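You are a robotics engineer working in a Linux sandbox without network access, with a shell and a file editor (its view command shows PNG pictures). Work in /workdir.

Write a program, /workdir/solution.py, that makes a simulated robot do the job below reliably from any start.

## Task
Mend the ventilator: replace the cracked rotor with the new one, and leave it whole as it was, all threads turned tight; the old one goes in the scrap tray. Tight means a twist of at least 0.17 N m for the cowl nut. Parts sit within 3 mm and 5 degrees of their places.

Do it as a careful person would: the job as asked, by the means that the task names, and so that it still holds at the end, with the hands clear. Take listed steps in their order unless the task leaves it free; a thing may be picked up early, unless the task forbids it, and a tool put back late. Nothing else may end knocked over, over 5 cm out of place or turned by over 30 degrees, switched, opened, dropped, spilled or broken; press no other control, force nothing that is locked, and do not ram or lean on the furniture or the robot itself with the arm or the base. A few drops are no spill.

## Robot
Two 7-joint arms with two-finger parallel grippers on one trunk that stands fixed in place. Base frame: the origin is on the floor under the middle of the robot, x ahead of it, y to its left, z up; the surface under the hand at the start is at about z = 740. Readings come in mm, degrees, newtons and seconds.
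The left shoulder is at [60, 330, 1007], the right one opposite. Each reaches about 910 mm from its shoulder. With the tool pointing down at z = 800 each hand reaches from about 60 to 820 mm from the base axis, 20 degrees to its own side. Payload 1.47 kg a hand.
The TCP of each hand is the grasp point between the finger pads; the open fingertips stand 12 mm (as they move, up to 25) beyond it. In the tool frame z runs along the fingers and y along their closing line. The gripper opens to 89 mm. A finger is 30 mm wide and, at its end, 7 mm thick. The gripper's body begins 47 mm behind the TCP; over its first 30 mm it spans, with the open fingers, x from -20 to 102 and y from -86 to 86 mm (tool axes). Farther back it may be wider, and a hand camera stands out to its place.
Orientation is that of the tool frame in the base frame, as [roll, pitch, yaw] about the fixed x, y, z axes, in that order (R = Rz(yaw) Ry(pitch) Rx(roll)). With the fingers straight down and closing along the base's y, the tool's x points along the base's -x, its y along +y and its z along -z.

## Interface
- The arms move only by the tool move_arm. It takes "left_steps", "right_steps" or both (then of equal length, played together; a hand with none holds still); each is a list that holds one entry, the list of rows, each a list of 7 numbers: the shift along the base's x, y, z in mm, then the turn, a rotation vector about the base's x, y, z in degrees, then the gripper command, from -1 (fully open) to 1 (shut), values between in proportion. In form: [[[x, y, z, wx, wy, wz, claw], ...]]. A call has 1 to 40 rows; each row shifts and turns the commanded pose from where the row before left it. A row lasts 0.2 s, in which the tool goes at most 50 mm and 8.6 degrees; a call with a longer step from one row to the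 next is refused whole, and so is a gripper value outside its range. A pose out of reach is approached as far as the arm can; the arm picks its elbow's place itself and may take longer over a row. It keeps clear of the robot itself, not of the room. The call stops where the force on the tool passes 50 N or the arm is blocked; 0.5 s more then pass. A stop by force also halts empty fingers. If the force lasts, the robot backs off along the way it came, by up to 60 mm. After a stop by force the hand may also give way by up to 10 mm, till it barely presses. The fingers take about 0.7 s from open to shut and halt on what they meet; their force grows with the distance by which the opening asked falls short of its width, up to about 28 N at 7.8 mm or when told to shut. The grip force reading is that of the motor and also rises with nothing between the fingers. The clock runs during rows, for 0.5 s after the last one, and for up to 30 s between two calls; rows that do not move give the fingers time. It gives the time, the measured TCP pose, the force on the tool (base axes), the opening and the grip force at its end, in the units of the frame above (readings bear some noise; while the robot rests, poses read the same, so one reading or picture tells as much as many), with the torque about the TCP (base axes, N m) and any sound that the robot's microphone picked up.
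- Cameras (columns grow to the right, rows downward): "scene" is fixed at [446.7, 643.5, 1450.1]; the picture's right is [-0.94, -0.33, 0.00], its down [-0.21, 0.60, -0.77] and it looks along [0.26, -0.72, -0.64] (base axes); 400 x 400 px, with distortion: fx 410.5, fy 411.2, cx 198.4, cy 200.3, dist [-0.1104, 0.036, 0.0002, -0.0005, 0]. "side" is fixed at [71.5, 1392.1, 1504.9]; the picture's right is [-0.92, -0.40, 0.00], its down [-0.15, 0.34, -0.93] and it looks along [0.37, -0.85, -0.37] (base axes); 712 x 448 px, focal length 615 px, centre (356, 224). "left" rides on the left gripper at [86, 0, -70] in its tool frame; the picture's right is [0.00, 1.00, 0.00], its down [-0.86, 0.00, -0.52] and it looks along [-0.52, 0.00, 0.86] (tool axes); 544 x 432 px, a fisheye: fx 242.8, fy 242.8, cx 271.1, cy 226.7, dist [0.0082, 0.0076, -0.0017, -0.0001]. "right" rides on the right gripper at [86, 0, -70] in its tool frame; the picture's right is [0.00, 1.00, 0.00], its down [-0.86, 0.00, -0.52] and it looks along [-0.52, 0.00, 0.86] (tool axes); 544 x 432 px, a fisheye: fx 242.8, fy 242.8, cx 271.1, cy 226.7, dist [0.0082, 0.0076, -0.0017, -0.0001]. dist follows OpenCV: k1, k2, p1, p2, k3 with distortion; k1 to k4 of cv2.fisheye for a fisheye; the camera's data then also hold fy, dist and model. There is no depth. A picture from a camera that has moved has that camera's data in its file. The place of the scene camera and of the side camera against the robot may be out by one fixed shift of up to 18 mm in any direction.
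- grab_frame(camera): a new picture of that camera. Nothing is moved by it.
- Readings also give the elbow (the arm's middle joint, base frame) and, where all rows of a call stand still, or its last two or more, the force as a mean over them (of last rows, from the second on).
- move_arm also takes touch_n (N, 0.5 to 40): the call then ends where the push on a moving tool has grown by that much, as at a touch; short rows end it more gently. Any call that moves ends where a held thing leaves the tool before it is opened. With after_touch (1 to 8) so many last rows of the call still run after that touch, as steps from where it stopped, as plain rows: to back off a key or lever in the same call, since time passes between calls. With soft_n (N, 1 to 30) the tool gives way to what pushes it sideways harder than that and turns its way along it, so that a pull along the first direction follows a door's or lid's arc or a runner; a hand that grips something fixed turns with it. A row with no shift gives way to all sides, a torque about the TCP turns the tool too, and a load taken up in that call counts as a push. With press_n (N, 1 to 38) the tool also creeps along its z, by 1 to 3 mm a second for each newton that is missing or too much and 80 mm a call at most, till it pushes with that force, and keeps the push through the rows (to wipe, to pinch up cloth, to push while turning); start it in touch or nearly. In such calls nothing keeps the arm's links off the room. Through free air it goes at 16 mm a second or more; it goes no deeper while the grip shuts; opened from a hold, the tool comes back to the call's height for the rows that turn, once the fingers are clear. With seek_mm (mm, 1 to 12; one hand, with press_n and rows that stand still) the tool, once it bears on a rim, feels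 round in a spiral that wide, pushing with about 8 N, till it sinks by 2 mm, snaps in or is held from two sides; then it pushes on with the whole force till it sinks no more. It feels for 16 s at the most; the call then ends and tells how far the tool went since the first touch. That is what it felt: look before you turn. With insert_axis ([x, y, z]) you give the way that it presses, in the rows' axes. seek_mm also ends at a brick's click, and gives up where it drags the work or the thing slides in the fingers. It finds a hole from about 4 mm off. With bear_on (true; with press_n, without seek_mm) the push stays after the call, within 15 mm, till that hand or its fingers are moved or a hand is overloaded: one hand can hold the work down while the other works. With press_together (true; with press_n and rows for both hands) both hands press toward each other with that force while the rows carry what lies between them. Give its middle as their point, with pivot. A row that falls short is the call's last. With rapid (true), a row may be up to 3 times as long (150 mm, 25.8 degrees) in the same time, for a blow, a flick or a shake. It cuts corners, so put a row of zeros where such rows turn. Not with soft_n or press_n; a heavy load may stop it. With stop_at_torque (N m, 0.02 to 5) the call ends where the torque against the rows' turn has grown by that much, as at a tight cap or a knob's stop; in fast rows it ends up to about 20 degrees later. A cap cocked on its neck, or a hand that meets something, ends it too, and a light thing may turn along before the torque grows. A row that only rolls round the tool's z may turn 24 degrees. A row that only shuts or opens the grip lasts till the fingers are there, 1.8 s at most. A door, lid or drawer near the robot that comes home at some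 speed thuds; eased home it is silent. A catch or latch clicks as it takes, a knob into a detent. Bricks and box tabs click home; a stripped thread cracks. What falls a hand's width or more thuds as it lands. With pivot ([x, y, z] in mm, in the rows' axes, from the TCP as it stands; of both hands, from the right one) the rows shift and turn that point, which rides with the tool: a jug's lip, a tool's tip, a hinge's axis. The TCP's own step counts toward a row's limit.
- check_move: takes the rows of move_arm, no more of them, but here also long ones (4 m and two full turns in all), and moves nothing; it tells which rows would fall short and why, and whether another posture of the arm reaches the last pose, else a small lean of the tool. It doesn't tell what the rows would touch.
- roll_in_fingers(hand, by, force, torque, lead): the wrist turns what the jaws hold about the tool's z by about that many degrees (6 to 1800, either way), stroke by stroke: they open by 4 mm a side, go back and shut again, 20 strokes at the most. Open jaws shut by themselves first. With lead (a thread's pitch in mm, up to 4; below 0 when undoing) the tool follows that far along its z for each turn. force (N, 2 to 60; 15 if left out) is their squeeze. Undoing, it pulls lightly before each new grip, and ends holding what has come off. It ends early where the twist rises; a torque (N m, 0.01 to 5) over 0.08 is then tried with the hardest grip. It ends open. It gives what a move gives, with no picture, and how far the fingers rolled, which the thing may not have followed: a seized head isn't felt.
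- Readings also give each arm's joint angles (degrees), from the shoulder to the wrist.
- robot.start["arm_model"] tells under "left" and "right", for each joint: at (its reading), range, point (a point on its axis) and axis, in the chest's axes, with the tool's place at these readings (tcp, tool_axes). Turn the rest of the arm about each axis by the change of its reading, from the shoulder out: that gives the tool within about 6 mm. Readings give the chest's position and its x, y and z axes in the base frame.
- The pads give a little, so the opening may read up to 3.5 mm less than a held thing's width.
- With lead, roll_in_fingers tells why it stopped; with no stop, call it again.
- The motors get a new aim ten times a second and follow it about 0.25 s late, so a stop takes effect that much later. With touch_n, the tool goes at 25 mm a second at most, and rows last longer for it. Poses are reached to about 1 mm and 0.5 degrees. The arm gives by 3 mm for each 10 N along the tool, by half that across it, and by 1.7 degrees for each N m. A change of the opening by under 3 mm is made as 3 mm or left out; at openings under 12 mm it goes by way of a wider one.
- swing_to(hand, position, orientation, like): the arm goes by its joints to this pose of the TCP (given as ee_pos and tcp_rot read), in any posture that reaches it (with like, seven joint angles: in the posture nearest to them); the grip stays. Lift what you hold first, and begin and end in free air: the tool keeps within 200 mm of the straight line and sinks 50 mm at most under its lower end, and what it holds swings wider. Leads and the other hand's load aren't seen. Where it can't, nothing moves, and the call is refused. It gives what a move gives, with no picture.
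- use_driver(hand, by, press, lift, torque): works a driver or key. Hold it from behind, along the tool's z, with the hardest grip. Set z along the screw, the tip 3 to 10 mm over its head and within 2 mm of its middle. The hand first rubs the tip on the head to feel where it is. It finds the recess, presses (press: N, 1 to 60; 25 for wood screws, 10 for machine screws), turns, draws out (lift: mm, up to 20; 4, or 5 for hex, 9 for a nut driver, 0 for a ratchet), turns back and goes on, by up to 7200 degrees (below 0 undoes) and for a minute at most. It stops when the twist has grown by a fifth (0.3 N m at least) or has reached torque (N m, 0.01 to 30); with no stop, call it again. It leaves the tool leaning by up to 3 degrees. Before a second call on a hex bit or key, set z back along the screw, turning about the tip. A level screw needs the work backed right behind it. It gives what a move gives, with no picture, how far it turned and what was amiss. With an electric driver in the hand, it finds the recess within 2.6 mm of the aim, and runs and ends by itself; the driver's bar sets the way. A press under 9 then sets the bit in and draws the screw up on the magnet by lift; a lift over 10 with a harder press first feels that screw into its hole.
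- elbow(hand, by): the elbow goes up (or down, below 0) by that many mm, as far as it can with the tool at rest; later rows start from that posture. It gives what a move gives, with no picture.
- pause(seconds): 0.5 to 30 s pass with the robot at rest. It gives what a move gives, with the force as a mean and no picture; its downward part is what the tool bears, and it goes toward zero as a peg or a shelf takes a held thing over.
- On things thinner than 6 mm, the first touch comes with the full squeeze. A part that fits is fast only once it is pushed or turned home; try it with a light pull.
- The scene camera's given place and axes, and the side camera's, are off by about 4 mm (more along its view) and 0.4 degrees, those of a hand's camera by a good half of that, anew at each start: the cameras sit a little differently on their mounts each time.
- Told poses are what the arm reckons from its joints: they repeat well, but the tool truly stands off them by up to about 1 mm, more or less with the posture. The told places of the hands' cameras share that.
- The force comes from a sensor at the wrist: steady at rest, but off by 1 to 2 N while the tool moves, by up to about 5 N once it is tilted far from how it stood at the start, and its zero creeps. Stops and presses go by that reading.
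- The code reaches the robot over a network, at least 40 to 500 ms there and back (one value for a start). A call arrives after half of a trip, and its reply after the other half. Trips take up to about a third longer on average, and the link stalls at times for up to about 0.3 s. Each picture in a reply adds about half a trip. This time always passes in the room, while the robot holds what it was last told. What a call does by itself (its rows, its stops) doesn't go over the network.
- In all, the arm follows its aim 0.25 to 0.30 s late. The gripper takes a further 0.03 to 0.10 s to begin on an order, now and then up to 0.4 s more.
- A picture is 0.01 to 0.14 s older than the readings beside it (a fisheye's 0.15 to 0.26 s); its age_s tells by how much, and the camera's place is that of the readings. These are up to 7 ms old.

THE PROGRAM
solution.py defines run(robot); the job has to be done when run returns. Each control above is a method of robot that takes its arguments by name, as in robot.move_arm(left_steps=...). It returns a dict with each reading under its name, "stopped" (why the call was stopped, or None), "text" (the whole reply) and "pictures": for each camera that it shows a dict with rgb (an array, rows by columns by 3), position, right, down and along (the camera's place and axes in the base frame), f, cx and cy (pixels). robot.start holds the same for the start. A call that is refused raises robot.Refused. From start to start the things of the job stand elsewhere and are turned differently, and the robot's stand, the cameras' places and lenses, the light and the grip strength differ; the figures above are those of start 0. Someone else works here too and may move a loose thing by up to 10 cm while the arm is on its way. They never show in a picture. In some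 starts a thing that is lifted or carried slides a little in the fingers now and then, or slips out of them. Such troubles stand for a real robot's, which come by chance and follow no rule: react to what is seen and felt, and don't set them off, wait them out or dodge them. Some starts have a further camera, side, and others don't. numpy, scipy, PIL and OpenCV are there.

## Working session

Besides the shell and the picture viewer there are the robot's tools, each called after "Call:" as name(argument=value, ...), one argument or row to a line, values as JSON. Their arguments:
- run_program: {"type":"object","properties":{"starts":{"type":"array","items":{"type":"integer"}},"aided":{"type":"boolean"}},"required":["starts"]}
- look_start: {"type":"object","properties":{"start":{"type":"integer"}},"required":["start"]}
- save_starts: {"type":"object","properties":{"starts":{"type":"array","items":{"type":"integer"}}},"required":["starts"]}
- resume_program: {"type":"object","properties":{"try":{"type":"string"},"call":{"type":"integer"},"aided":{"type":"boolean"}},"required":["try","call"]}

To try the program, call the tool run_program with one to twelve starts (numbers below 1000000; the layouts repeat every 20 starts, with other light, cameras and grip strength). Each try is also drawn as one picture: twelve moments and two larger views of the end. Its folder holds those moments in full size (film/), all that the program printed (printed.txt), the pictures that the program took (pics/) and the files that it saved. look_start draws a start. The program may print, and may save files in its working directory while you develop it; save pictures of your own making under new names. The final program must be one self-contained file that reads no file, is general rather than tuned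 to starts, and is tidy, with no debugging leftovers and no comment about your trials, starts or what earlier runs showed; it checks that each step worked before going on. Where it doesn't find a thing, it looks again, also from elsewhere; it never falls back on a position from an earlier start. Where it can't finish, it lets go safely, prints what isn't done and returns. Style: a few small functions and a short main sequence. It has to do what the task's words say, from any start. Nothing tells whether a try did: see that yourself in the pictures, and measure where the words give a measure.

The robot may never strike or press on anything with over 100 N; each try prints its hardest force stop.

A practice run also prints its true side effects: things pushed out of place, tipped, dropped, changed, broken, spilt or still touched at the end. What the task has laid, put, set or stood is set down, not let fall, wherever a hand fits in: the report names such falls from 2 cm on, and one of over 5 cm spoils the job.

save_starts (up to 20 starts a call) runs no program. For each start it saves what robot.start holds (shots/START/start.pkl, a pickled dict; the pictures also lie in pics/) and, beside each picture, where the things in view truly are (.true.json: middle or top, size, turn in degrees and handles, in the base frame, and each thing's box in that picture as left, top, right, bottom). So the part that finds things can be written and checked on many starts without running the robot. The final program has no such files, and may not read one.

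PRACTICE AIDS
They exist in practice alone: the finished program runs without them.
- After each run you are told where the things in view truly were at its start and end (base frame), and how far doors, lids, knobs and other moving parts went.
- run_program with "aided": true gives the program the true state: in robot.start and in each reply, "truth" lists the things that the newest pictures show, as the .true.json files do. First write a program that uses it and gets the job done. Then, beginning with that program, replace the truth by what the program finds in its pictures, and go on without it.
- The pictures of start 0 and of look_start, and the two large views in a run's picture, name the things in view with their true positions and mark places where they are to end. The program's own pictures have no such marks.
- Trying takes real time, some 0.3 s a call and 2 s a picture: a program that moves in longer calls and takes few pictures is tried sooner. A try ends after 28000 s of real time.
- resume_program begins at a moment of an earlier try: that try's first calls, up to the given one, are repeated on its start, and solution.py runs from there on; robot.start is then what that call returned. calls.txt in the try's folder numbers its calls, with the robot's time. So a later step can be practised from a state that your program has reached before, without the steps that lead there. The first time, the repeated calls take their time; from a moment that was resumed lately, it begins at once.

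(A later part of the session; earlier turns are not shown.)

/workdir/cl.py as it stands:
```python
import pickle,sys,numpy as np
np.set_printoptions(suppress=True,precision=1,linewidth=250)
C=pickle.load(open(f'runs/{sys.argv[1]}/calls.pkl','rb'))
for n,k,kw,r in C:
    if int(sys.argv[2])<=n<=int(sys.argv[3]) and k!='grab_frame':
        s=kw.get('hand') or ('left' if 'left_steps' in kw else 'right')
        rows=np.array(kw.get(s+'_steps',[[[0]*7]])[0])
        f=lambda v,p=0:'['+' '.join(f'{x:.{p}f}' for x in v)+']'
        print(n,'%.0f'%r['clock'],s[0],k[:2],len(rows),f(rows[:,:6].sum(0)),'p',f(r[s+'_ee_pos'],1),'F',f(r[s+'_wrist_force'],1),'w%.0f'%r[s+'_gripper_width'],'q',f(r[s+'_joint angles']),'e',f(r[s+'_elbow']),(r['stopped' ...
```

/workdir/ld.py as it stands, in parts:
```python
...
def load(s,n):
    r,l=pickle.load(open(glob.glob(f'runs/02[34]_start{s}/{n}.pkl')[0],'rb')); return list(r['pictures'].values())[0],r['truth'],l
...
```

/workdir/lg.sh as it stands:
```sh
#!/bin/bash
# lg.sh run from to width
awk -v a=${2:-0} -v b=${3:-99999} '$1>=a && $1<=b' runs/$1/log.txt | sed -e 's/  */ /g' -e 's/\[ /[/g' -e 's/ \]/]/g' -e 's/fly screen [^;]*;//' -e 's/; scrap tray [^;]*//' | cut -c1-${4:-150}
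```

Call:
run_program(
  starts=[140,141,142,143,144,145,146,147,148,149,150,151],
  aided=true,
)

```text
start 140: the program ran to its end; ended at 666 s after 325 calls; force stops 0; side effects: rv rotor is still touched; picture: runs/027_start140/film.png
truly, at the start (base frame, mm): vent base middle [623.0, 43.0, 771.0], turned -109.0 degrees; fly screen middle [623.0, 43.0, 768.0], turned -109.0 degrees; vent cowl middle [623.0, 43.0, 795.0], turned -109.0 degrees; rotor middle [576.0, -215.0, 751.0], turned 24.0 degrees; cowl nut middle [644.0, 104.0, 803.0], turned -109.0 degrees; cowl nut middle [602.0, -18.0, 803.0], turned -109.0 degrees; scrap top [745.0, -210.0, 744.0], turned -90.0 degrees; scrap tray middle [745.0, -210.0, 757.0], turned -90.0 degrees; vent leaflet middle [894.0, 150.0, 873.0], turned -96.0 degrees
truly, at the end (base frame, mm): vent base middle [632.0, 47.0, 771.0], turned -74.0 degrees; fly screen middle [631.0, 48.0, 768.0], turned -74.0 degrees; vent cowl middle [665.0, 260.0, 759.0], turned -74.0 degrees; rotor middle [632.0, 46.0, 786.0], turned 42.0 degrees; cowl nut middle [497.0, 128.0, 747.0], turned 173.0 degrees; cowl nut middle [568.0, 187.0, 747.0], turned 165.0 degrees; cracked rotor middle [745.0, -209.0, 755.0], turned -76.0 degrees; scrap top [745.0, -210.0, 744.0], turned -90.0 degrees; vent leaflet middle [894.0, 150.0, 873.0], turned -96.0 degrees; scrap tray middle [745.0, -210.0, 757.0], turned -90.0 degrees
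325 put the new rotor on: the new rotor does not go on
325 put the new rotor on: there is no room for the new rotor
325 put the new rotor on: there is no room for the new rotor
325 put the new rotor on: there is no room for the new rotor
Not done: put the new rotor on; press the new rotor home; put the cowl on; screw the nuts on tight; put the ventilator back as it stood
325 clear the hands: there is no room for the new rotor
325 clear the hands: there is no room for the new rotor
325 clear the hands: there is no room for the new rotor
325 clear the hands: there is no room for the new rotor

start 141: the program ran to its end; ended at 1124 s after 554 calls; force stops 0; side effects: none; picture: runs/027_start141/film.png
truly, at the start (base frame, mm): vent base middle [538.0, 156.0, 771.0], turned -62.0 degrees; fly screen middle [538.0, 156.0, 768.0], turned -62.0 degrees; vent cowl middle [538.0, 156.0, 795.0], turned -62.0 degrees; rotor middle [548.0, -162.0, 751.0], turned -36.0 degrees; cowl nut middle [508.0, 212.0, 803.0], turned -62.0 degrees; cowl nut middle [569.0, 100.0, 803.0], turned -62.0 degrees; scrap top [695.0, -210.0, 744.0], turned -90.0 degrees; scrap tray middle [695.0, -210.0, 757.0], turned -90.0 degrees; vent leaflet middle [833.0, 237.0, 873.0], turned -89.0 degrees
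truly, at the end (base frame, mm): vent base middle [549.0, 151.0, 771.0], turned -60.0 degrees; fly screen middle [550.0, 150.0, 768.0], turned -60.0 degrees; vent cowl middle [549.0, 151.0, 795.0], turned -60.0 degrees; rotor middle [548.0, 151.0, 777.0], turned -10.0 degrees; cowl nut middle [580.0, 95.0, 803.0], turned -13.0 degrees; cowl nut middle [517.0, 206.0, 803.0], turned 166.0 degrees; cracked rotor middle [696.0, -209.0, 755.0], turned -59.0 degrees; scrap top [695.0, -210.0, 744.0], turned -90.0 degrees; vent leaflet middle [833.0, 237.0, 873.0], turned -89.0 degrees
224 put the cracked rotor in the scrap tray: the fingers missed the cracked rotor
354 screw the nuts on tight: the nut does not take the thread

start 142: the program ran to its end; ended at 1386 s after 642 calls; force stops 1, the hardest at 50 N; side effects: none; picture: runs/027_start142/film.png
truly, at the start (base frame, mm): vent base middle [542.0, 186.0, 771.0], turned -138.0 degrees; fly screen middle [542.0, 186.0, 768.0], turned -138.0 degrees; vent cowl middle [542.0, 186.0, 795.0], turned -138.0 degrees; rotor middle [566.0, -20.0, 751.0], turned -91.0 degrees; cowl nut middle [590.0, 229.0, 803.0], turned -138.0 degrees; cowl nut middle [495.0, 144.0, 803.0], turned -138.0 degrees; scrap top [645.0, -210.0, 744.0], turned -90.0 degrees; scrap tray middle [645.0, -210.0, 757.0], turned -90.0 degrees
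truly, at the end (base frame, mm): vent base middle [550.0, 188.0, 771.0], turned -136.0 degrees; fly screen middle [551.0, 187.0, 768.0], turned -137.0 degrees; vent cowl middle [549.0, 187.0, 795.0], turned -136.0 degrees; rotor middle [550.0, 189.0, 777.0], turned -135.0 degrees; cowl nut middle [596.0, 232.0, 803.0], turned 178.0 degrees; cowl nut middle [503.0, 144.0, 803.0], turned -105.0 degrees; cracked rotor middle [645.0, -209.0, 755.0], turned -58.0 degrees; scrap top [645.0, -210.0, 744.0], turned -90.0 degrees; scrap tray middle [645.0, -210.0, 757.0], turned -90.0 degrees
301 put the new rotor on: the new rotor does not go on
470 screw the nuts on tight: stopped in row 16 (right hand): the force on the tool passed its limit at 50 N (

start 143: the program ran to its end; ended at 629 s after 354 calls; force stops 0; side effects: rv cowl is still touched; picture: runs/027_start143/film.png
truly, at the start (base frame, mm): vent base middle [460.0, 295.0, 771.0], turned -84.0 degrees; fly screen middle [460.0, 295.0, 768.0], turned -84.0 degrees; vent cowl middle [460.0, 295.0, 795.0], turned -84.0 degrees; rotor middle [431.0, 62.0, 751.0], turned -22.0 degrees; cowl nut middle [454.0, 358.0, 803.0], turned -84.0 degrees; cowl nut middle [467.0, 231.0, 803.0], turned -84.0 degrees; scrap top [607.0, 13.0, 744.0], turned 33.0 degrees; scrap tray middle [607.0, 13.0, 757.0], turned 33.0 degrees
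truly, at the end (base frame, mm): vent base middle [466.0, 300.0, 771.0], turned -50.0 degrees; fly screen middle [464.0, 301.0, 768.0], turned -50.0 degrees; vent cowl middle [466.0, 300.0, 803.0], turned -50.0 degrees; rotor middle [465.0, 300.0, 777.0], turned 11.0 degrees; cowl nut middle [348.0, 448.0, 747.0], turned -165.0 degrees; cowl nut middle [438.0, 474.0, 747.0], turned -172.0 degrees; cracked rotor middle [607.0, 15.0, 755.0], turned -51.0 degrees; scrap top [607.0, 13.0, 744.0], turned 32.0 degrees; scrap tray middle [607.0, 13.0, 757.0], turned 32.0 degrees; vent leaflet middle [846.0, 158.0, 873.0], turned -84.0 degrees
51 take off the nuts: the nut still hangs on its stud
354 put the cowl on: the cowl does not go on
354 put the cowl on: there is no room for the cowl
354 put the cowl on: there is no room for the cowl
354 put the cowl on: there is no room for the cowl
Not done: put the cowl on; screw the nuts on tight; put the ventilator back as it stood
354 clear the hands: there is no room for the cowl
354 clear the hands: there is no room for the cowl
354 clear the hands: there is no room for the cowl
354 clear the hands: there is no room for the cowl

start 144: the program ran to its end; ended at 1041 s after 576 calls; force stops 1, the hardest at 50 N; side effects: none; picture: runs/027_start144/film.png
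truly, at the start (base frame, mm): vent base middle [539.0, 174.0, 771.0], turned -115.0 degrees; fly screen middle [539.0, 174.0, 768.0], turned -115.0 degrees; vent cowl middle [539.0, 174.0, 795.0], turned -115.0 degrees; rotor middle [394.0, -21.0, 751.0], turned -78.0 degrees; cowl nut middle [565.0, 233.0, 803.0], turned -115.0 degrees; cowl nut middle [512.0, 116.0, 803.0], turned -115.0 degrees; scrap top [595.0, -160.0, 744.0], turned -90.0 degrees; scrap tray middle [595.0, -160.0, 757.0], turned -90.0 degrees
truly, at the end (base frame, mm): vent base middle [546.0, 185.0, 771.0], turned -115.0 degrees; fly screen middle [546.0, 184.0, 768.0], turned -113.0 degrees; vent cowl middle [546.0, 185.0, 795.0], turned -116.0 degrees; rotor middle [546.0, 186.0, 777.0], turned -104.0 degrees; cowl nut middle [573.0, 243.0, 803.0], turned -72.0 degrees; cowl nut middle [518.0, 127.0, 803.0], turned -108.0 degrees; cracked rotor middle [595.0, -159.0, 755.0], turned -62.0 degrees; scrap top [595.0, -160.0, 744.0], turned -90.0 degrees; vent leaflet middle [833.0, 159.0, 873.0], turned -82.0 degrees
364 screw the nuts on tight: stopped in row 11 (right hand): the force on the tool passed its limit at 50 N (

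start 145: the program ran to its end; ended at 1000 s after 569 calls; force stops 1, the hardest at 50 N; side effects: none; picture: runs/027_start145/film.png
truly, at the start (base frame, mm): vent base middle [622.0, 249.0, 771.0], turned -86.0 degrees; fly screen middle [622.0, 249.0, 768.0], turned -86.0 degrees; vent cowl middle [622.0, 249.0, 795.0], turned -86.0 degrees; rotor middle [402.0, 104.0, 751.0], turned 132.0 degrees; cowl nut middle [617.0, 313.0, 803.0], turned -86.0 degrees; cowl nut middle [626.0, 186.0, 803.0], turned -86.0 degrees; scrap top [595.0, -160.0, 744.0], turned -90.0 degrees; scrap tray middle [595.0, -160.0, 757.0], turned -90.0 degrees
truly, at the end (base frame, mm): vent base middle [624.0, 257.0, 771.0], turned -62.0 degrees; fly screen middle [623.0, 257.0, 768.0], turned -62.0 degrees; vent cowl middle [625.0, 257.0, 795.0], turned -63.0 degrees; rotor middle [625.0, 257.0, 777.0], turned 163.0 degrees; cowl nut middle [458.0, 296.0, 747.0], turned 171.0 degrees; cowl nut middle [653.0, 201.0, 803.0], turned -92.0 degrees; cracked rotor middle [596.0, -159.0, 755.0], turned -65.0 degrees; scrap top [595.0, -160.0, 744.0], turned -90.0 degrees; vent leaflet middle [845.0, 254.0, 873.0], turned -94.0 degrees
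132 take off the nuts: stopped in row 16 (right hand): the force on the tool passed its limit at 50 N (
333 put the cowl on: the fingers missed the cowl
437 screw the nuts on tight: the fingers met something over the cowl nut
480 screw the nuts on tight: the fingers met something over the cowl nut
519 screw the nuts on tight: the fingers met something over the cowl nut
559 screw the nuts on tight: the fingers met something over the cowl nut
Not done: screw the nuts on tight; put the ventilator back as it stood

start 146: the program ran to its end; ended at 1089 s after 589 calls; force stops 0; side effects: none; picture: runs/027_start146/film.png
truly, at the start (base frame, mm): vent base middle [573.0, 138.0, 771.0], turned -101.0 degrees; fly screen middle [573.0, 138.0, 768.0], turned -101.0 degrees; vent cowl middle [573.0, 138.0, 795.0], turned -101.0 degrees; rotor middle [678.0, -29.0, 751.0], turned 80.0 degrees; cowl nut middle [585.0, 201.0, 803.0], turned -101.0 degrees; cowl nut middle [561.0, 75.0, 803.0], turned -101.0 degrees; scrap top [510.0, -162.0, 744.0], turned -167.0 degrees; scrap tray middle [510.0, -162.0, 757.0], turned -167.0 degrees
truly, at the end (base frame, mm): vent base middle [587.0, 131.0, 771.0], turned -104.0 degrees; fly screen middle [588.0, 129.0, 768.0], turned -104.0 degrees; vent cowl middle [587.0, 130.0, 795.0], turned -105.0 degrees; rotor middle [587.0, 130.0, 777.0], turned 57.0 degrees; cowl nut middle [603.0, 193.0, 803.0], turned -32.0 degrees; cowl nut middle [572.0, 68.0, 803.0], turned -19.0 degrees; cracked rotor middle [510.0, -162.0, 755.0], turned -65.0 degrees; scrap top [510.0, -162.0, 744.0], turned -167.0 degrees; scrap tray middle [510.0, -162.0, 757.0], turned -167.0 degrees
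33 take off the nuts: it found no way there; nothing moved
376 screw the nuts on tight: the nut does not take the thread

start 147: the program ran to its end; ended at 1089 s after 569 calls; force stops 1, the hardest at 50 N; side effects: none; picture: runs/027_start147/film.png
truly, at the start (base frame, mm): vent base middle [523.0, 172.0, 771.0], turned -89.0 degrees; fly screen middle [523.0, 172.0, 768.0], turned -89.0 degrees; vent cowl middle [523.0, 172.0, 795.0], turned -89.0 degrees; rotor middle [315.0, -182.0, 751.0], turned 148.0 degrees; cowl nut middle [522.0, 236.0, 803.0], turned -89.0 degrees; cowl nut middle [524.0, 108.0, 803.0], turned -89.0 degrees; scrap top [493.0, -87.0, 744.0], turned 118.0 degrees; scrap tray middle [493.0, -87.0, 757.0], turned 118.0 degrees; vent leaflet middle [778.0, 231.0, 873.0], turned -105.0 degrees
truly, at the end (base frame, mm): vent base middle [526.0, 171.0, 771.0], turned -89.0 degrees; fly screen middle [525.0, 171.0, 768.0], turned -89.0 degrees; vent cowl middle [526.0, 170.0, 795.0], turned -88.0 degrees; rotor middle [527.0, 170.0, 777.0], turned 161.0 degrees; cowl nut middle [525.0, 235.0, 803.0], turned -24.0 degrees; cowl nut middle [528.0, 107.0, 803.0], turned -58.0 degrees; cracked rotor middle [493.0, -85.0, 755.0], turned -56.0 degrees; scrap top [493.0, -87.0, 744.0], turned 118.0 degrees; vent leaflet middle [778.0, 231.0, 873.0], turned -105.0 degrees; scrap tray middle [493.0, -87.0, 757.0], turned 118.0 degrees
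196 pull the cracked rotor: stopped in row 4 (right hand): the force on the tool passed its limit at 50 N (t
351 put the cowl on: the cowl does not go on

start 148: the program ran to its end; ended at 975 s after 515 calls; force stops 0; side effects: none; picture: runs/027_start148/film.png
truly, at the start (base frame, mm): vent base middle [523.0, 249.0, 771.0], turned -136.0 degrees; fly screen middle [523.0, 249.0, 768.0], turned -136.0 degrees; vent cowl middle [523.0, 249.0, 795.0], turned -136.0 degrees; rotor middle [469.0, -9.0, 751.0], turned 15.0 degrees; cowl nut middle [569.0, 294.0, 803.0], turned -136.0 degrees; cowl nut middle [477.0, 205.0, 803.0], turned -136.0 degrees; scrap top [595.0, -160.0, 744.0], turned -90.0 degrees; scrap tray middle [595.0, -160.0, 757.0], turned -90.0 degrees
truly, at the end (base frame, mm): vent base middle [526.0, 249.0, 771.0], turned -133.0 degrees; fly screen middle [527.0, 248.0, 768.0], turned -130.0 degrees; vent cowl middle [526.0, 249.0, 795.0], turned -133.0 degrees; rotor middle [525.0, 249.0, 777.0], turned -31.0 degrees; cowl nut middle [570.0, 295.0, 803.0], turned -68.0 degrees; cowl nut middle [482.0, 202.0, 803.0], turned -97.0 degrees; cracked rotor middle [597.0, -161.0, 755.0], turned -56.0 degrees; scrap top [595.0, -160.0, 744.0], turned -90.0 degrees; vent leaflet middle [803.0, 293.0, 873.0], turned -90.0 degrees
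305 put the cowl on: the fingers missed the cowl

start 149: the program ran to its end; ended at 1161 s after 574 calls; force stops 0; side effects: none; picture: runs/027_start149/film.png
truly, at the start (base frame, mm): vent base middle [637.0, 221.0, 771.0], turned -108.0 degrees; fly screen middle [637.0, 221.0, 768.0], turned -108.0 degrees; vent cowl middle [637.0, 221.0, 795.0], turned -108.0 degrees; rotor middle [475.0, 7.0, 751.0], turned -118.0 degrees; cowl nut middle [657.0, 282.0, 803.0], turned -108.0 degrees; cowl nut middle [618.0, 160.0, 803.0], turned -108.0 degrees; scrap top [695.0, -110.0, 744.0], turned -90.0 degrees; scrap tray middle [695.0, -110.0, 757.0], turned -90.0 degrees
truly, at the end (base frame, mm): vent base middle [639.0, 220.0, 771.0], turned -58.0 degrees; fly screen middle [639.0, 220.0, 768.0], turned -58.0 degrees; vent cowl middle [640.0, 220.0, 795.0], turned -58.0 degrees; rotor middle [639.0, 222.0, 777.0], turned -85.0 degrees; cowl nut middle [479.0, 250.0, 747.0], turned 180.0 degrees; cowl nut middle [673.0, 166.0, 803.0], turned -14.0 degrees; cracked rotor middle [695.0, -109.0, 755.0], turned -67.0 degrees; scrap top [695.0, -110.0, 744.0], turned -90.0 degrees
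312 put the cowl on: the fingers missed the cowl
426 screw the nuts on tight: the fingers met something over the cowl nut
471 screw the nuts on tight: the fingers met something over the cowl nut
516 screw the nuts on tight: the fingers met something over the cowl nut
564 screw the nuts on tight: the fingers met something over the cowl nut
Not done: screw the nuts on tight; put the ventilator back as it stood

start 150: the program ran to its end; ended at 932 s after 539 calls; force stops 0; side effects: none; picture: runs/027_start150/film.png
truly, at the start (base frame, mm): vent base middle [637.0, 180.0, 771.0], turned -11.0 degrees; fly screen middle [637.0, 180.0, 768.0], turned -11.0 degrees; vent cowl middle [637.0, 180.0, 795.0], turned -11.0 degrees; rotor middle [670.0, -20.0, 751.0], turned 118.0 degrees; cowl nut middle [574.0, 192.0, 803.0], turned -11.0 degrees; cowl nut middle [700.0, 168.0, 803.0], turned -11.0 degrees; scrap top [745.0, -210.0, 744.0], turned -90.0 degrees; scrap tray middle [745.0, -210.0, 757.0], turned -90.0 degrees
truly, at the end (base frame, mm): vent base middle [640.0, 175.0, 771.0], turned -63.0 degrees; fly screen middle [638.0, 176.0, 768.0], turned -62.0 degrees; vent cowl middle [660.0, 383.0, 759.0], turned -63.0 degrees; rotor middle [604.0, -46.0, 751.0], turned 139.0 degrees; cowl nut middle [490.0, 220.0, 747.0], turned -178.0 degrees; cowl nut middle [540.0, 298.0, 747.0], turned 176.0 degrees; cracked rotor middle [748.0, -210.0, 755.0], turned -63.0 degrees; scrap top [745.0, -210.0, 744.0], turned -90.0 degrees
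58 take off the nuts: the nut still hangs on its stud
324 put the new rotor on: the new rotor does not go on
400 put the new rotor on: the new rotor does not go on
459 put the new rotor on: the new rotor does not go on
529 put the new rotor on: the new rotor does not go on
Not done: put the new rotor on; press the new rotor home; put the cowl on; screw the nuts on tight; put the ventilator back as it stood

start 151: the program ran to its end; ended at 951 s after 519 calls; force stops 0; side effects: none; picture: runs/027_start151/film.png
truly, at the start (base frame, mm): vent base middle [442.0, 226.0, 771.0], turned -103.0 degrees; fly screen middle [442.0, 226.0, 768.0], turned -103.0 degrees; vent cowl middle [442.0, 226.0, 795.0], turned -103.0 degrees; rotor middle [614.0, 121.0, 751.0], turned -78.0 degrees; cowl nut middle [456.0, 289.0, 803.0], turned -103.0 degrees; cowl nut middle [428.0, 164.0, 803.0], turned -103.0 degrees; scrap top [595.0, -60.0, 744.0], turned -90.0 degrees; scrap tray middle [595.0, -60.0, 757.0], turned -90.0 degrees
truly, at the end (base frame, mm): vent base middle [446.0, 223.0, 771.0], turned -105.0 degrees; fly screen middle [446.0, 223.0, 768.0], turned -105.0 degrees; vent cowl middle [446.0, 222.0, 795.0], turned -105.0 degrees; rotor middle [447.0, 224.0, 777.0], turned -126.0 degrees; cowl nut middle [430.0, 161.0, 803.0], turned -74.0 degrees; cowl nut middle [463.0, 285.0, 803.0], turned -70.0 degrees; cracked rotor middle [595.0, -59.0, 755.0], turned -52.0 degrees; scrap top [595.0, -60.0, 744.0], turned -90.0 degrees; scrap tray middle [595.0, -60.0, 757.0], turned -90.0 degrees; vent leaflet middle [872.0, 179.0, 873.0], turned -87.0 degrees
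333 screw the nuts on tight: the fingers missed the cowl nut
```

```bash
cd /workdir; ./lg.sh 027_start140 0 30 110; ./lg.sh 027_start140 150 330 170 | grep -v -e roll -e spot
```

```text
0 0 == line up the ventilator
8 17 search cowl [620. 50.] 0.95
8 17 search cowl [620. 50.] 0.95
10 20 locate cowl [623.72 47.17] 0.81
10 20 vent [623.72 47.17] 71.0 base [623, 43, 771] y-109;  cowl [623, 43, 795] y-109; rotor [576, -215, 751] y
13 27 take cowl [623.99 47.03 776.] [-0.54 0. 48.1]
20 38 roll 38 False yaw 192 push 2.7 twist -0.02 [623.78 46.59 799.6]
24 45 locate cowl [623.68 50.7] 0.88
24 45 vent [623.68 50.7] 108.1 base [623, 47, 771] y-72;  cowl [623, 47, 795] y-72; rotor [576, -215, 751] y24
24 45 == take off the nuts
26 48 search cowl [620. 50.] 0.96
28 51 locate cowl [623.78 46.47] 0.86
28 51 vent [623.78 46.47] 108.1 base [623, 47, 771] y-72;  cowl [623, 47, 795] y-72; rotor [576, -215, 751] y2
151 335 == take off the cowl
161 356 search cowl [627.5 45.] 1.00
163 359 locate cowl [629.56 47.86] 0.91
163 359 vent [629.56 47.86] 106.7 base [628, 49, 771] y-74;  cowl [629, 48, 795] y-74; rotor [576, -215, 751] y24; nut [497, 128, 747] y173; nut [568, 187, 747] y165
167 366 take cowl [629.37 47.85 776.] [0.25 0. 48.6]
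174 382 lower left [665.18 260.44 741.]
176 385 == pull the cracked rotor
178 388 search scrap tray [730. -202.5] 0.48
178 388 search base [627.5 50.] 0.42
180 391 locate base [629.97 48.2] 0.87
180 391 vent [629.97 48.2] 106.3 base [629, 48, 771] y-74;  cowl [665, 260, 759] y-74; rotor [576, -215, 751] y24; nut [497, 128, 747] y173; nut [568, 187, 747] y165; cra
187 411 lower right [614.31 42.5 792.02]
189 415 hold 19 [614.11 42.41 790.83] [-0.3 -1.2 14.7] [20. 36. 18. 110. -144. 34. -33.]
203 440 !! ['heard: pop'] 
203 440 take cracked rotor [634.23 46.04 777.5] [-0.15 -0.15 38.5]
220 477 lower left [562.22 -94.89 745.2]
222 481 == put the cracked rotor in the scrap tray
224 484 search scrap tray [730. -202.5] 0.46
224 484 search cracked rotor [560. -90.] 0.76
231 498 locate scrap tray [745.5 -211.61] 0.90
233 501 locate cracked rotor [560.77 -97.24] 0.72
237 509 take cracked rotor [561.14 -97.35 740.] [0.16 -0. 38.6]
243 522 lower right [745.64 -211.15 744.2]
247 527 locate cracked rotor [745.27 -211.55] 0.61
247 527 == put the new rotor on
252 537 search new rotor [575. -207.5] 0.85
257 546 locate new rotor [576.11 -215.5] 0.73
261 554 take new rotor [575.94 -215.41 740.] [-0.35 0. 38.3]
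267 566 lower right [507.66 -126.02 739.9]
273 576 search base [637.5 47.5] 0.43
275 580 locate base [631.83 47.68] 0.85
275 580 vent [631.83 47.68] 106.1 base [631, 48, 771] y-74;  cowl [665, 260, 759] y-74; rotor [507, -125, 751] y24; nut [497, 128, 747] y173; nut [568, 187, 747] y165; cr
277 583 locate new rotor [509.41 -124.84] 0.75
281 590 take new rotor [509.14 -124.81 740.] [0.17 0. 38.5]
287 603 lower left [631.46 47.4 779.]
291 609 lower left [633.84 48.05 779.7]
299 622 lower left [629.88 47.34 771.1]
304 632 lower left [633.07 49.11 773.6]
311 643 lower left [630.86 45.51 773.6]
318 654 lower left [631.09 48.99 773.6]
324 664 lower left [632.71 46.08 774.1]
325 666 TROUBLE the new rotor does not go on ['attempt:967', 'fit_new_rotor:831', 'feel_home:629'] base [632, 47, 771] y-74;  cowl [665, 260, 759] y-74; rotor [632, 46, 7
325 666 == put the new rotor on
325 666 == put the new rotor on
325 666 == put the new rotor on
325 666 == clear the hands
325 666 == clear the hands
325 666 == clear the hands
325 666 == clear the hands
```

```bash
cd /workdir && ./lg.sh 027_start150 0 32 100; ./lg.sh 027_start150 265 402 170 | grep -v -e roll -e spot -e search
```

```text
0 0 == line up the ventilator
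8 17 search cowl [627.5 182.5] 0.94
8 17 search cowl [627.5 182.5] 0.94
10 20 locate cowl [634.53 178.3] 0.79
10 20 vent [634.53 178.3] 169.2 base [637, 180, 771] y-11;  cowl [637, 180, 795] y-11; rotor [670, -
14 28 take cowl [634.42 178.33 776.] [0.61 -0. 48.1]
19 36 roll -53 False yaw 113 push 0.0 twist 0.01 [634.59 178.5 799.2]
23 41 locate cowl [632.46 177.21] 0.85
23 41 vent [632.46 177.21] 118.4 base [635, 179, 771] y-62;  cowl [635, 179, 795] y-62; rotor [670, 
23 41 == take off the nuts
25 44 search cowl [637.5 175.] 0.94
27 46 locate cowl [634.52 178.21] 0.86
27 46 vent [634.52 178.21] 118.6 base [635, 179, 771] y-62;  cowl [635, 179, 795] y-62; rotor [670, 
269 538 locate base [639.6 176.33] 0.80
269 538 vent [639.6 176.33] 117.2 base [640, 177, 771] y-63;  cowl [660, 383, 759] y-63; rotor [670, -20, 751] y118; nut [490, 220, 747] y-178; nut [540, 298, 747] y176; 
271 541 locate new rotor [668.88 -19.08] 0.71
275 548 take new rotor [668.56 -19.63 740.] [-0.24 0. 39.2]
281 559 lower left [639.57 176.16 778.3]
289 569 lower left [641.27 176.76 779.3]
297 579 lower left [638.07 175.86 779.2]
303 586 lower left [640.67 178.26 779.2]
307 591 lower left [638.68 174.62 779.3]
315 601 lower left [639. 177.18 778.2]
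323 611 lower left [640.77 174.96 778.9]
324 612 TROUBLE the new rotor does not go on ['attempt:967', 'fit_new_rotor:831', 'feel_home:629'] base [639, 177, 771] y-63;  cowl [660, 383, 759] y-63; rotor [641, 174,
324 612 == put the new rotor on
330 622 lower left [545.37 47.66 743.7]
336 631 locate base [639.2 176.32] 0.82
336 631 vent [639.2 176.32] 117.2 base [639, 177, 771] y-63;  cowl [660, 383, 759] y-63; rotor [545, 47, 751] y85; nut [490, 220, 747] y-178; nut [540, 298, 747] y176; cr
338 633 locate new rotor [545.23 47.36] 0.71
347 645 take new rotor [545.55 47.42 740.] [-0.09 -0. 38.3]
358 662 lower left [639.06 176.29 774.9]
366 673 lower left [640.83 175.85 775.5]
374 683 lower left [636.98 175.55 775.6]
382 694 lower left [640.16 178.25 775.9]
386 701 lower left [638.44 174.2 775.8]
391 708 lower left [638.47 177.92 775.4]
399 719 lower left [640.14 174.4 775.7]
400 720 TROUBLE the new rotor does not go on ['attempt:967', 'fit_new_rotor:831', 'feel_home:629'] base [639, 177, 771] y-63;  cowl [660, 383, 759] y-63; rotor [641, 174,
400 720 == put the new rotor on
```

```bash
cd /workdir && cat > rel.py <<'E'
import pickle,sys,numpy as np
from scipy.spatial.transform import Rotation as R
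C=pickle.load(open(f'runs/{sys.argv[1]}/calls.pkl','rb')); name=sys.argv[4]
f=lambda v,p=0:'['+' '.join(f'{x:.{p}f}' for x in v)+']'
last=None
for n,k,kw,r in C:
    if int(sys.argv[2])<=n<=int(sys.argv[3]) and k!='grab_frame':
        s=kw.get('hand') or ('left' if 'left_steps' in kw else 'right')
        p=np.array(r[s+'_ee_pos']); Q=R.from_euler('xyz',r[s+'_tcp_rot'],degrees=True)
        T=[t for t in r['truth'] if t['name']==name]
        if not T: continue
        t=min(T,key=lambda t:np.linalg.norm(np.array(t['centre'])-p))
        b=[t for t in r['truth'] if t['name']=='vent base']
        rel=Q.inv().apply(np.array(t['centre'])-p)
        if len(sys.argv)>5 and last is not None and abs(rel-last).max()<1.2: continue
        last=rel
        print(n,s[0],'p',f(p,1),'F',f(r[s+'_wrist_force'],1),'w%.1f'%r[s+'_gripper_width'],'rel',f(rel,1),'c',f(t['centre']),'y%.0f'%t['yaw'],t.get('tilt',''),'base',f(b[0]['centre'][:2]) if b else '')
E
python3 rel.py 027_start150 274 292 rotor;python3 rel.py 027_start150 292 400 rotor x; python3 - <<'E'
import pickle
C=pickle.load(open(f'/workdir/runs/027_start150/calls.pkl','rb'))
print([t for t in C[285][3]['truth'] if t['name']=='rotor'])
E
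```

```text
274 l p [668.4 -19.3 779.4] F [-0.1 -0.2 1.1] w38.9 rel [1.3 -0.1 28.4] c [670 -20 751] y118 0 base [640 177]
275 l p [668.2 -19.5 779.2] F [-0.2 -0.2 1.3] w23.1 rel [0.5 0.1 27.2] c [669 -20 752] y118 0 base [640 177]
276 l p [668.1 -19.6 864.4] F [0.1 -0.4 0.4] w22.9 rel [1.1 0.5 31.4] c [669 -21 833] y120 0 base [640 177]
277 l p [639.4 177.0 865.9] F [-0.1 -0.2 0.9] w22.9 rel [0.7 0.1 30.9] c [640 176 835] y85 0 base [640 177]
278 l p [639.6 176.5 846.4] F [0.0 -0.2 1.1] w22.9 rel [1.1 0.6 31.4] c [640 175 815] y85 1 base [640 177]
279 l p [639.2 176.1 819.8] F [0.1 -0.2 0.7] w22.9 rel [0.9 0.1 31.8] c [640 175 788] y85 1 base [640 177]
280 l p [639.2 176.1 817.5] F [0.0 -0.2 1.3] w22.9 rel [1.0 0.1 31.5] c [640 175 786] y85 1 base [640 177]
281 l p [639.1 176.2 817.5] F [0.0 -0.1 1.3] w22.9 rel [0.7 0.9 31.5] c [639 175 786] y85 1 base [640 177]
282 l p [638.7 176.4 820.7] F [0.2 -0.2 0.6] w22.9 rel [1.0 0.7 31.7] c [639 175 789] y85 1 base [640 177]
283 l p [641.8 175.9 819.4] F [0.0 -0.4 0.7] w22.9 rel [0.5 0.5 31.4] c [642 175 788] y85 1 base [640 177]
284 l p [640.8 176.7 820.4] F [0.1 0.0 0.7] w22.9 rel [0.3 0.4 31.4] c [641 176 789] y85 1 base [640 177]
285 l p [641.2 176.6 820.4] F [0.0 -0.1 0.4] w22.9 rel [0.2 0.4 31.4] c [641 176 789] y85 1 base [640 177]
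286 l p [641.4 176.0 820.2] F [-0.2 -0.1 0.5] w22.9 rel [0.8 0.2 31.2] c [642 175 789] y85 1 base [640 177]
287 l p [640.7 177.1 820.2] F [0.2 -0.2 0.6] w22.9 rel [0.7 0.5 31.2] c [641 176 789] y85 1 base [640 177]
288 l p [640.9 176.9 818.5] F [0.3 -0.4 1.5] w22.9 rel [1.4 1.0 31.5] c [641 175 787] y85 1 base [640 177]
289 l p [640.8 176.8 818.5] F [0.3 -0.4 1.1] w22.9 rel [1.3 0.9 31.5] c [641 175 787] y85 1 base [640 177]
290 l p [640.9 176.7 819.5] F [0.1 -0.1 0.7] w22.9 rel [1.2 1.0 31.5] c [641 175 788] y85 1 base [640 177]
291 l p [637.7 176.4 821.0] F [0.5 -0.4 0.5] w22.9 rel [1.0 0.6 31.0] c [638 175 790] y85 1 base [640 177]
292 l p [637.9 176.2 819.9] F [0.4 -0.2 0.7] w22.9 rel [0.7 0.8 31.9] c [638 175 788] y85 1 base [640 177]
292 l p [637.9 176.2 819.9] F [0.4 -0.2 0.7] w22.9 rel [0.7 0.8 31.9] c [638 175 788] y85 1 base [640 177]
332 l p [543.9 47.4 850.6] F [-0.1 -0.3 0.6] w36.3 rel [-0.0 -0.7 99.6] c [545 47 751] y85 0 base [639 177]
333 l p [557.2 143.2 1129.8] F [0.0 -0.4 0.7] w0.0 rel [13.6 98.7 378.1] c [545 47 751] y85 0 base [639 177]
335 l p [578.8 236.8 936.1] F [0.0 -0.3 0.6] w0.0 rel [109.8 157.2 186.2] c [545 47 751] y85 0 base [639 177]
337 l p [501.8 124.0 939.8] F [0.0 -0.4 0.6] w0.0 rel [88.0 1.6 188.9] c [545 47 751] y85 0 base [639 177]
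339 l p [545.2 48.1 850.1] F [-0.2 -0.3 0.6] w38.9 rel [0.7 0.0 99.1] c [545 47 751] y85 0 base [639 177]
340 l p [545.9 47.0 809.4] F [0.0 -0.6 0.7] w38.9 rel [-0.1 1.2 58.4] c [545 47 751] y85 0 base [639 177]
341 l p [544.6 47.6 778.1] F [-0.1 -0.4 0.8] w38.9 rel [0.6 -0.4 27.1] c [545 47 751] y85 0 base [639 177]
344 l p [546.1 47.5 778.3] F [-0.5 -0.7 1.2] w38.9 rel [0.5 1.1 27.3] c [545 47 751] y85 0 base [639 177]
345 l p [544.8 46.9 778.1] F [0.1 -0.6 0.8] w38.9 rel [-0.0 -0.3 27.1] c [545 47 751] y85 0 base [639 177]
377 l p [640.2 177.1 819.9] F [0.3 -0.2 0.5] w23.1 rel [1.2 -0.0 26.9] c [641 176 793] y101 0 base [639 177]
[{'name': 'rotor', 'centre': [642.0, 175.0, 789.0], 'size': [78.0, 82.0, 23.0], 'yaw': 85.0, 'tilt': 1, 'foot_top_z': [777.0, 801.0]}]
```

```bash
cd /workdir && cat > probes.py <<'E'
import pickle,sys,re,numpy as np
f=lambda v,p=0:'['+' '.join(f'{x:.{p}f}' for x in v)+']'
step,name=sys.argv[1],sys.argv[2]
for run in sys.argv[3:]:
    C={c[0]:c for c in pickle.load(open(f'runs/{run}/calls.pkl','rb'))}
    on=False; out=[]
    for l in open(f'runs/{run}/log.txt'):
        if '==' in l: on=step in l; out+= ['|'] if on else []
        if on and 'lower left' in l:
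            n=int(l.split()[0]); r=C[n][3]; z=float(l.strip().rstrip(']').split()[-1])
            if z<755: continue
            p=np.array(r['left_ee_pos'])
            t=min([t for t in r['truth'] if t['name']==name],key=lambda t:np.linalg.norm(np.array(t['centre'])-p))
            b=[t for t in r['truth'] if t['name']=='vent base'][0]
            d=np.array(t['centre'][:2])-b['centre'][:2]
            if name=='cowl nut':
                u=64*np.array([np.cos(np.radians(b['yaw'])),np.sin(np.radians(b['yaw']))]); d=min(d-u,d+u,key=np.linalg.norm)
            out.append(f"{n}:{f(d)}"+(f"y{(t['yaw']-b['yaw']+90)%180-90:.0f}" if 'vent' in name else '')+f"z{z:.1f}/{t['foot_top_z'][0]:.0f}"+(f"t{t['tilt']}" if t.get('tilt') else ''))
    print(run[-3:],*out)
E
python3 probes.py "new rotor on" rotor $(cd runs; ls -d 027*); python3 probes.py "cowl on" "vent cowl" $(cd runs; ls -d 027*);  python3 probes.py "nuts on" "cowl nut" $(cd runs; ls -d 027*)
```

```text
140 | 287:[0 -1]z779.0/774 291:[2 0]z779.7/775 299:[-1 -1]z771.1/767 304:[-1 -1]z773.6/767 311:[-1 0]z773.6/767 318:[-1 -1]z773.6/767 324:[0 -1]z774.1/766t1 | | |
141 | 272:[-1 0]z775.1/775 276:[1 0]z775.4/775 281:[-1 0]z766.8/767
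142 | 268:[-1 0]z774.5/774 276:[2 1]z775.3/775 281:[-3 1]z775.6/775 285:[1 3]z775.6/775 291:[-1 -1]z775.5/775 295:[-1 3]z775.6/775 300:[0 -1]z775.3/775t1 | 329:[0 1]z767.0/766
143 | 256:[0 0]z766.7/766
144 | 260:[2 0]z775.8/775 264:[3 0]z775.4/775 272:[-1 0]z767.2/767t1
145 | 287:[2 -1]z774.3/774t1 291:[5 -2]z775.3/775 295:[1 -1]z766.5/767
146 | 273:[0 -1]z774.6/774 281:[3 0]z775.4/775 285:[-2 -1]z775.4/775 293:[2 0]z775.6/775 302:[0 -1]z766.7/767
147 | 262:[2 1]z766.9/767
148 | 264:[-1 -1]z766.8/766
149 | 260:[0 2]z774.4/775 264:[2 2]z775.5/775 273:[0 1]z766.9/767
150 | 281:[-1 -2]z778.3/774t1 289:[1 -2]z779.3/775t1 297:[-2 -2]z779.2/775t1 303:[1 0]z779.2/775t1 307:[-1 -3]z779.3/775 315:[0 -1]z778.2/774t1 323:[2 -3]z778.9/775t1 | 358:[0 -2]z774.9/774 366:[2 -2]z775.5/775t1 374:[-2 -2]z775.6/775t1 382:[1 0]z775.9/775t1 386:[0 -4]z775.8/775 391:[0 0]z775.4/775 399:[1 -3]z775.7/775 | 424:[0 -1]z774.4/767 430:[1 -1]z774.6/766 434:[1 -1]z774.5/767t1 439:[1 -1]z774.5/767 444:[1 -1]z774.6/767 452:[1 0]z774.4/767 458:[1 0]z774.4/766 | 487:[1 0]z770.8/767 495:[3 0]z779.6/775 503:[-1 -1]z779.4/775 508:[2 1]z779.3/775 516:[0 -2]z779.6/775 520:[0 1]z779.4/775 528:[2 -3]z779.5/775
151 | 234:[0 0]z774.8/774 242:[3 0]z775.5/775 246:[-2 0]z775.5/775 254:[2 2]z775.5/775 260:[-1 -2]z775.4/775t1 267:[-1 1]z766.8/767
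140
141 | 328:[0 0]y0z779.7/776
142 | 374:[1 0]y0z776.3/776
143 | 305:[1 0]y1z790.4/779t3 312:[2 1]y2z790.2/778t3 321:[0 1]y1z782.7/776t1 331:[0 0]y0z782.2/776 339:[0 -1]y0z782.0/776 345:[-1 0]y0z782.4/776 353:[0 -1]y0z782.4/776 | | |
144 | 322:[2 0]y0z787.3/787 328:[3 -1]y0z787.1/787 336:[0 0]y0z776.2/776
145 | | 351:[1 0]y0z775.9/776
146 | 346:[1 0]y0z776.4/776
147 | 312:[1 0]y3z790.7/787 318:[2 0]y4z790.8/787 321:[-1 -1]y3z791.0/786 328:[2 0]y4z791.0/787 335:[-1 -1]y3z791.0/787 342:[0 1]y4z790.9/787 350:[1 -1]y4z790.8/787 | 376:[1 0]y0z776.0/776
148 | | 325:[1 0]y0z775.9/776
149 | | 339:[1 0]y0z776.1/776
150
151 | 312:[0 -1]y0z776.1/776
140
141 | 354:[-0 -0]z797.9/802 | 399:[-0 0]z801.8/802 468:[1 0]z799.9/802
142 | 402:[0 -0]z801.3/802 468:[-0 -3]z803.0/803 | 538:[-0 -0]z802.0/803t2
143
144 | | 408:[1 2]z802.7/803 486:[-0 0]z800.9/802
145 | 381:[1 -0]z801.7/802 | | |
146 | 376:[-0 -0]z798.6/802 | 421:[-1 0]z802.4/801t6 499:[-1 -1]z802.1/802
147 | 407:[0 -0]z801.6/802 470:[-0 -0]z801.6/802
148 | 354:[0 -0]z801.7/802 423:[-0 -1]z801.7/802
149 | 368:[-0 0]z801.8/802 | | |
150
151 | | 370:[1 0]z801.7/802 431:[0 -0]z802.1/802
```

```bash
cd /workdir && cat > slides.py <<'E'
import pickle,sys,numpy as np
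from scipy.spatial.transform import Rotation as R
f=lambda v,p=0:'['+' '.join(f'{x+0:.{p}f}'.replace('-0','0') for x in v)+']'
for run in sys.argv[1:]:
  C=pickle.load(open(f'runs/{run}/calls.pkl','rb')); out=[]
  for s in ('left','right'):
    last=None
    for n,k,kw,r in C:
        if k=='grab_frame': continue
        if s+'_steps' in kw: shut=kw[s+'_steps'][0][-1][6]>0.99
        elif kw.get('hand')!=s: continue
        p=np.array(r[s+'_ee_pos']); Q=R.from_euler('xyz',r[s+'_tcp_rot'],degrees=True)
        T=[t for t in r['truth'] if t['name'] in('rotor','cracked rotor','cowl nut','vent cowl')]
        if not T: continue
        w=r[s+'_gripper_width']
        t=min(T,key=lambda t:np.linalg.norm(np.array(t['centre'])-p-Q.apply([0,0,25]))+(50 if (t['name']=='vent cowl')!=(w>35) else 0))
        rel=Q.inv().apply(np.array(t['centre'])-p)
        if shut and w<15 and last is not None: out.append(f"{n}:LOST {last[1]} at {f(p)}")
        if not shut or w<15 or np.linalg.norm(rel)>50: last=None; continue
        cur=np.r_[rel,(t['yaw']-r[s+'_tcp_rot'][2]),t.get('tilt',0)]
        if last is not None:
            d=cur-last[0]; d[3]=(d[3]+180)%360-180
            if (abs(d[:3]).max()>1.8 or abs(d[4])>2.5) and np.linalg.norm(p-last[2])>3: out.append(f"{n}:{t['name'].split()[-1]}{f(d[:3])}y{d[3]:.0f}t{d[4]:.0f}mv{f(p-last[2])}")
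        last=cur,t['name'],p
  print(run[-3:],*out)
E
python3 slides.py $(cd runs; ls -d 027*)
```

```text
140 145:nut[0 0 -6]y1t-1mv[-78 201 2] 203:rotor[-1 -1 0]y-1t9mv[4 -2 12] 283:rotor[0 -1 3]y-1t0mv[122 171 0] 300:rotor[0 0 2]y-1t0mv[0 0 10]
141 192:rotor[-1 0 1]y0t6mv[3 -2 10] 319:cowl[0 0 4]y1t0mv[-66 -245 1]
142 202:rotor[0 -1 0]y0t4mv[3 -2 10] 537:nut[-1 0 -2]y-8t1mv[1 2 -6]
143 220:rotor[-1 0 0]y-1t7mv[3 0 9] 298:cowl[1 -1 5]y2t1mv[0 1 86]
144 193:rotor[-1 0 0]y-1t6mv[2 0 8]
145 226:rotor[-1 0 0]y-0t10mv[3 0 10]
146 172:cowl[-2 0 7]y-1t2mv[-1 0 15] 210:rotor[0 0 1]y-1t4mv[3 -1 10] 368:nut[1 1 -4]y-2t0mv[83 -207 -2] 384:nut[0 0 0]y0t5mv[0 0 28] 419:nut[-1 0 0]y-2t5mv[-1 0 -5]
147 196:rotor[0 0 1]y0t6mv[3 -1 4] 305:cowl[0 0 3]y4t0mv[-30 -233 -1]
148 198:rotor[0 0 0]y-1t7mv[4 -1 10]
149 198:rotor[0 1 0]y-0t9mv[4 0 10] 209:rotor[1 0 2]y-3t0mv[-35 -185 2]
150 218:rotor[0 0 0]y0t5mv[3 -1 10] 276:rotor[1 0 4]y2t0mv[0 0 85] 420:rotor[0 0 8]y1t1mv[42 230 1] 477:rotor[-1 0 4]y1t0mv[0 0 86]
151 196:rotor[-1 -1 0]y-1t3mv[3 -1 9]
```

```bash
cd /workdir && python3 cl.py 027_start142 464 470 200; echo; python3 cl.py 027_start144 360 364 200; echo; python3 cl.py 027_start145 129 132 200;  echo; python3 cl.py 027_start145 433 437 200; echo; python3 cl.py 027_start147 190 196 200; for s in 142 144 145 147 149; do ./lg.sh 027_start$s | grep hold | head -1; done
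```

```text
464 1003 l mo 1 [-0 0 0 -0 -0 0] p [513.7 238.7 836.1] F [-0.5 0.1 -0.1] w24 q [17 10 -6 129 2 42 148] e [158 305 1287] 
465 1005 l mo 1 [0 0 0 0 0 0] p [513.1 239.5 836.3] F [-0.7 0.1 -0.1] w24 q [17 10 -6 129 2 42 148] e [157 306 1287] 
466 1006 l mo 1 [0 -0 0 0 0 0] p [514.5 238.5 836.8] F [-0.6 0.1 -0.2] w24 q [18 10 -6 128 1 42 149] e [159 305 1287] 
467 1009 l mo 20 [0 0 -11 0 0 0] p [514.4 238.8 831.4] F [-1.0 0.2 0.3] w24 q [18 10 -6 129 1 41 149] e [161 304 1286] nd): the force on the tool changed by as much as was asked; the commanded pose now lies on the row's line, as far along as the tool got
468 1011 l mo 11 [0 0 -6 0 0 0] p [514.4 238.8 831.3] F [-0.3 0.2 0.3] w24 q [18 10 -6 129 1 41 149] e [161 304 1286] d): the force on the tool changed by as much as was asked; the commanded pose now lies on the row's line, as far along as the tool got
469 1013 l mo 4 [-1 0 -2 0 0 0] p [513.8 238.9 831.1] F [-0.7 -0.2 3.5] w24 q [18 10 -6 129 1 41 149] e [161 304 1286] 
470 1017 l mo 21 [0 0 -1 0 0 -300] p [514.2 239.9 830.0] F [-0.7 0.3 -3.0] w24 q [-2 11 13 129 -4 41 -52] e [165 321 1286] and): the force on the tool passed its limit at 50 N (the readings are from after the stop); the commanded pose is now the measured one

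360 631 l mo 9 [0 0 0 0 0 200] p [573.5 124.6 853.9] F [0.2 -0.2 0.0] w23 q [41 24 -21 106 11 51 142] e [197 237 1254] 
361 632 l mo 2 [-0 -0 -18 0 0 0] p [573.6 124.0 835.3] F [0.2 0.2 -0.1] w23 q [41 26 -21 107 12 49 142] e [204 231 1248] 
362 633 l mo 1 [-0 0 0 -0 0 0] p [573.4 123.9 835.6] F [0.2 0.3 -0.3] w23 q [40 26 -21 106 12 50 142] e [205 232 1248] 
363 634 l mo 1 [-0 0 0 0 -0 0] p [573.1 124.0 836.1] F [0.0 0.1 -0.1] w23 q [41 26 -21 107 12 49 142] e [203 232 1249] 
364 637 l mo 20 [0 0 -11 0 0 0] p [573.9 124.6 830.6] F [0.3 0.0 -0.5] w23 q [41 27 -21 107 11 49 142] e [205 229 1247] and): the force on the tool passed its limit at 50 N (the readings are from after the stop); the commanded pose is now the measured one

129 249 l mo 1 [-0 0 -3 -0 0 0] p [646.6 192.7 828.9] F [-0.1 0.5 -0.4] w38 q [16 34 -4 93 3 53 -151] e [260 275 1221] 
130 250 l mo 1 [1 -0 -0 -0 0 -0] p [648.2 192.2 828.7] F [-0.5 0.0 -0.4] w38 q [16 34 -4 92 3 53 -152] e [262 275 1219] 
131 251 l mo 2 [0 0 0 0 0 0] p [648.0 192.4 828.5] F [-0.1 0.1 -0.5] w24 q [16 34 -4 92 3 53 -152] e [262 275 1219] 
132 255 l mo 16 [0 0 2 0 0 300] p [647.9 191.9 829.6] F [-0.6 0.6 -0.9] w24 q [54 50 -56 90 45 65 124] e [237 157 1173] and): the force on the tool passed its limit at 50 N (the readings are from after the stop); the commanded pose is now the measured one

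433 774 l mo 7 [-170 32 -46 0 -0 2] p [389.6 343.9 939.7] F [-0.1 -0.1 -0.5] w38 q [-1 -26 -2 146 -1 60 -37] e [-19 330 1294] 
435 777 l mo 4 [68 -48 -89 -0 -0 -20] p [457.6 296.6 850.9] F [0.2 -0.4 -0.5] w38 q [5 -3 0 141 -0 41 -50] e [97 327 1302] 
436 778 l mo 4 [0 -1 -53 -0 0 0] p [458.3 296.5 797.2] F [0.0 -0.3 -0.2] w38 q [5 5 0 143 0 32 -50] e [138 323 1294] 
437 780 l mo 6 [-0 -1 -30 0 -0 0] p [459.6 296.0 789.7] F [0.0 0.1 0.3] w38 q [4 6 0 144 1 30 -51] e [143 323 1293] d): the force on the tool changed by as much as was asked; the commanded pose now lies on the row's line, as far along as the tool got

190 402 l mo 4 [1 -0 2 0 -0 0] p [519.8 175.5 803.6] F [-2.9 -0.1 -7.3] w23 q [14 17 4 125 -2 38 52] e [191 293 1272] 
191 404 r mo 4 [-1 -1 -3 -0 0 0] p [501.8 166.9 807.2] F [1.7 1.6 16.3] w90 q [21 40 32 111 -145 39 -40] e [258 -223 1201] 
192 405 l mo 4 [1 -0 2 0 -0 0] p [520.7 174.6 804.4] F [-2.7 -0.7 -12.9] w23 q [14 17 4 125 -2 38 52] e [191 293 1272] 
193 407 r mo 5 [-1 -1 -5 -0 0 0] p [502.9 167.3 806.9] F [3.2 2.7 21.8] w90 q [21 41 33 110 -145 38 -39] e [260 -223 1200] 
194 408 l mo 4 [1 -0 2 0 -0 0] p [520.9 174.6 804.4] F [-3.0 -2.2 -15.2] w23 q [14 17 4 125 -2 38 52] e [191 293 1271] 
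195 410 r mo 4 [-1 -1 -3 -0 0 0] p [502.9 167.3 806.7] F [3.6 4.0 24.9] w90 q [21 41 33 110 -145 38 -40] e [260 -223 1200] 
196 412 l mo 4 [1 -0 2 0 -0 0] p [523.6 173.8 808.0] F [0.0 -0.2 2.4] w23 q [14 17 4 124 -2 38 53] e [190 292 1272] nd): the force on the tool passed its limit at 50 N (the readings are from after the stop); the commanded pose is now the measured one
40 83 hold 32 [470.84 140.31 746.67] [0.2 -0.2 12.5] [9. 44. 45. 118. -134. 40. -145.]
37 67 hold 32 [464.54 131.87 745.72] [-1.4 -1.4 15.8] [8. 43. 45. 120. -135. 40. -143.]
34 60 hold 22 [543.64 219.46 746.06] [-2. -1.8 12.5] [41. 50. 14. 89. -108. 30. -150.]
37 71 hold 33 [446.64 128.7 745.54] [0.6 -0.5 12.8] [8. 41. 45. 123. -136. 41. -141.]
34 69 hold 29 [564.84 180.42 746.47] [-1.3 -2.5 16.3] [18. 53. 35. 95. -124. 32. -156.]
```

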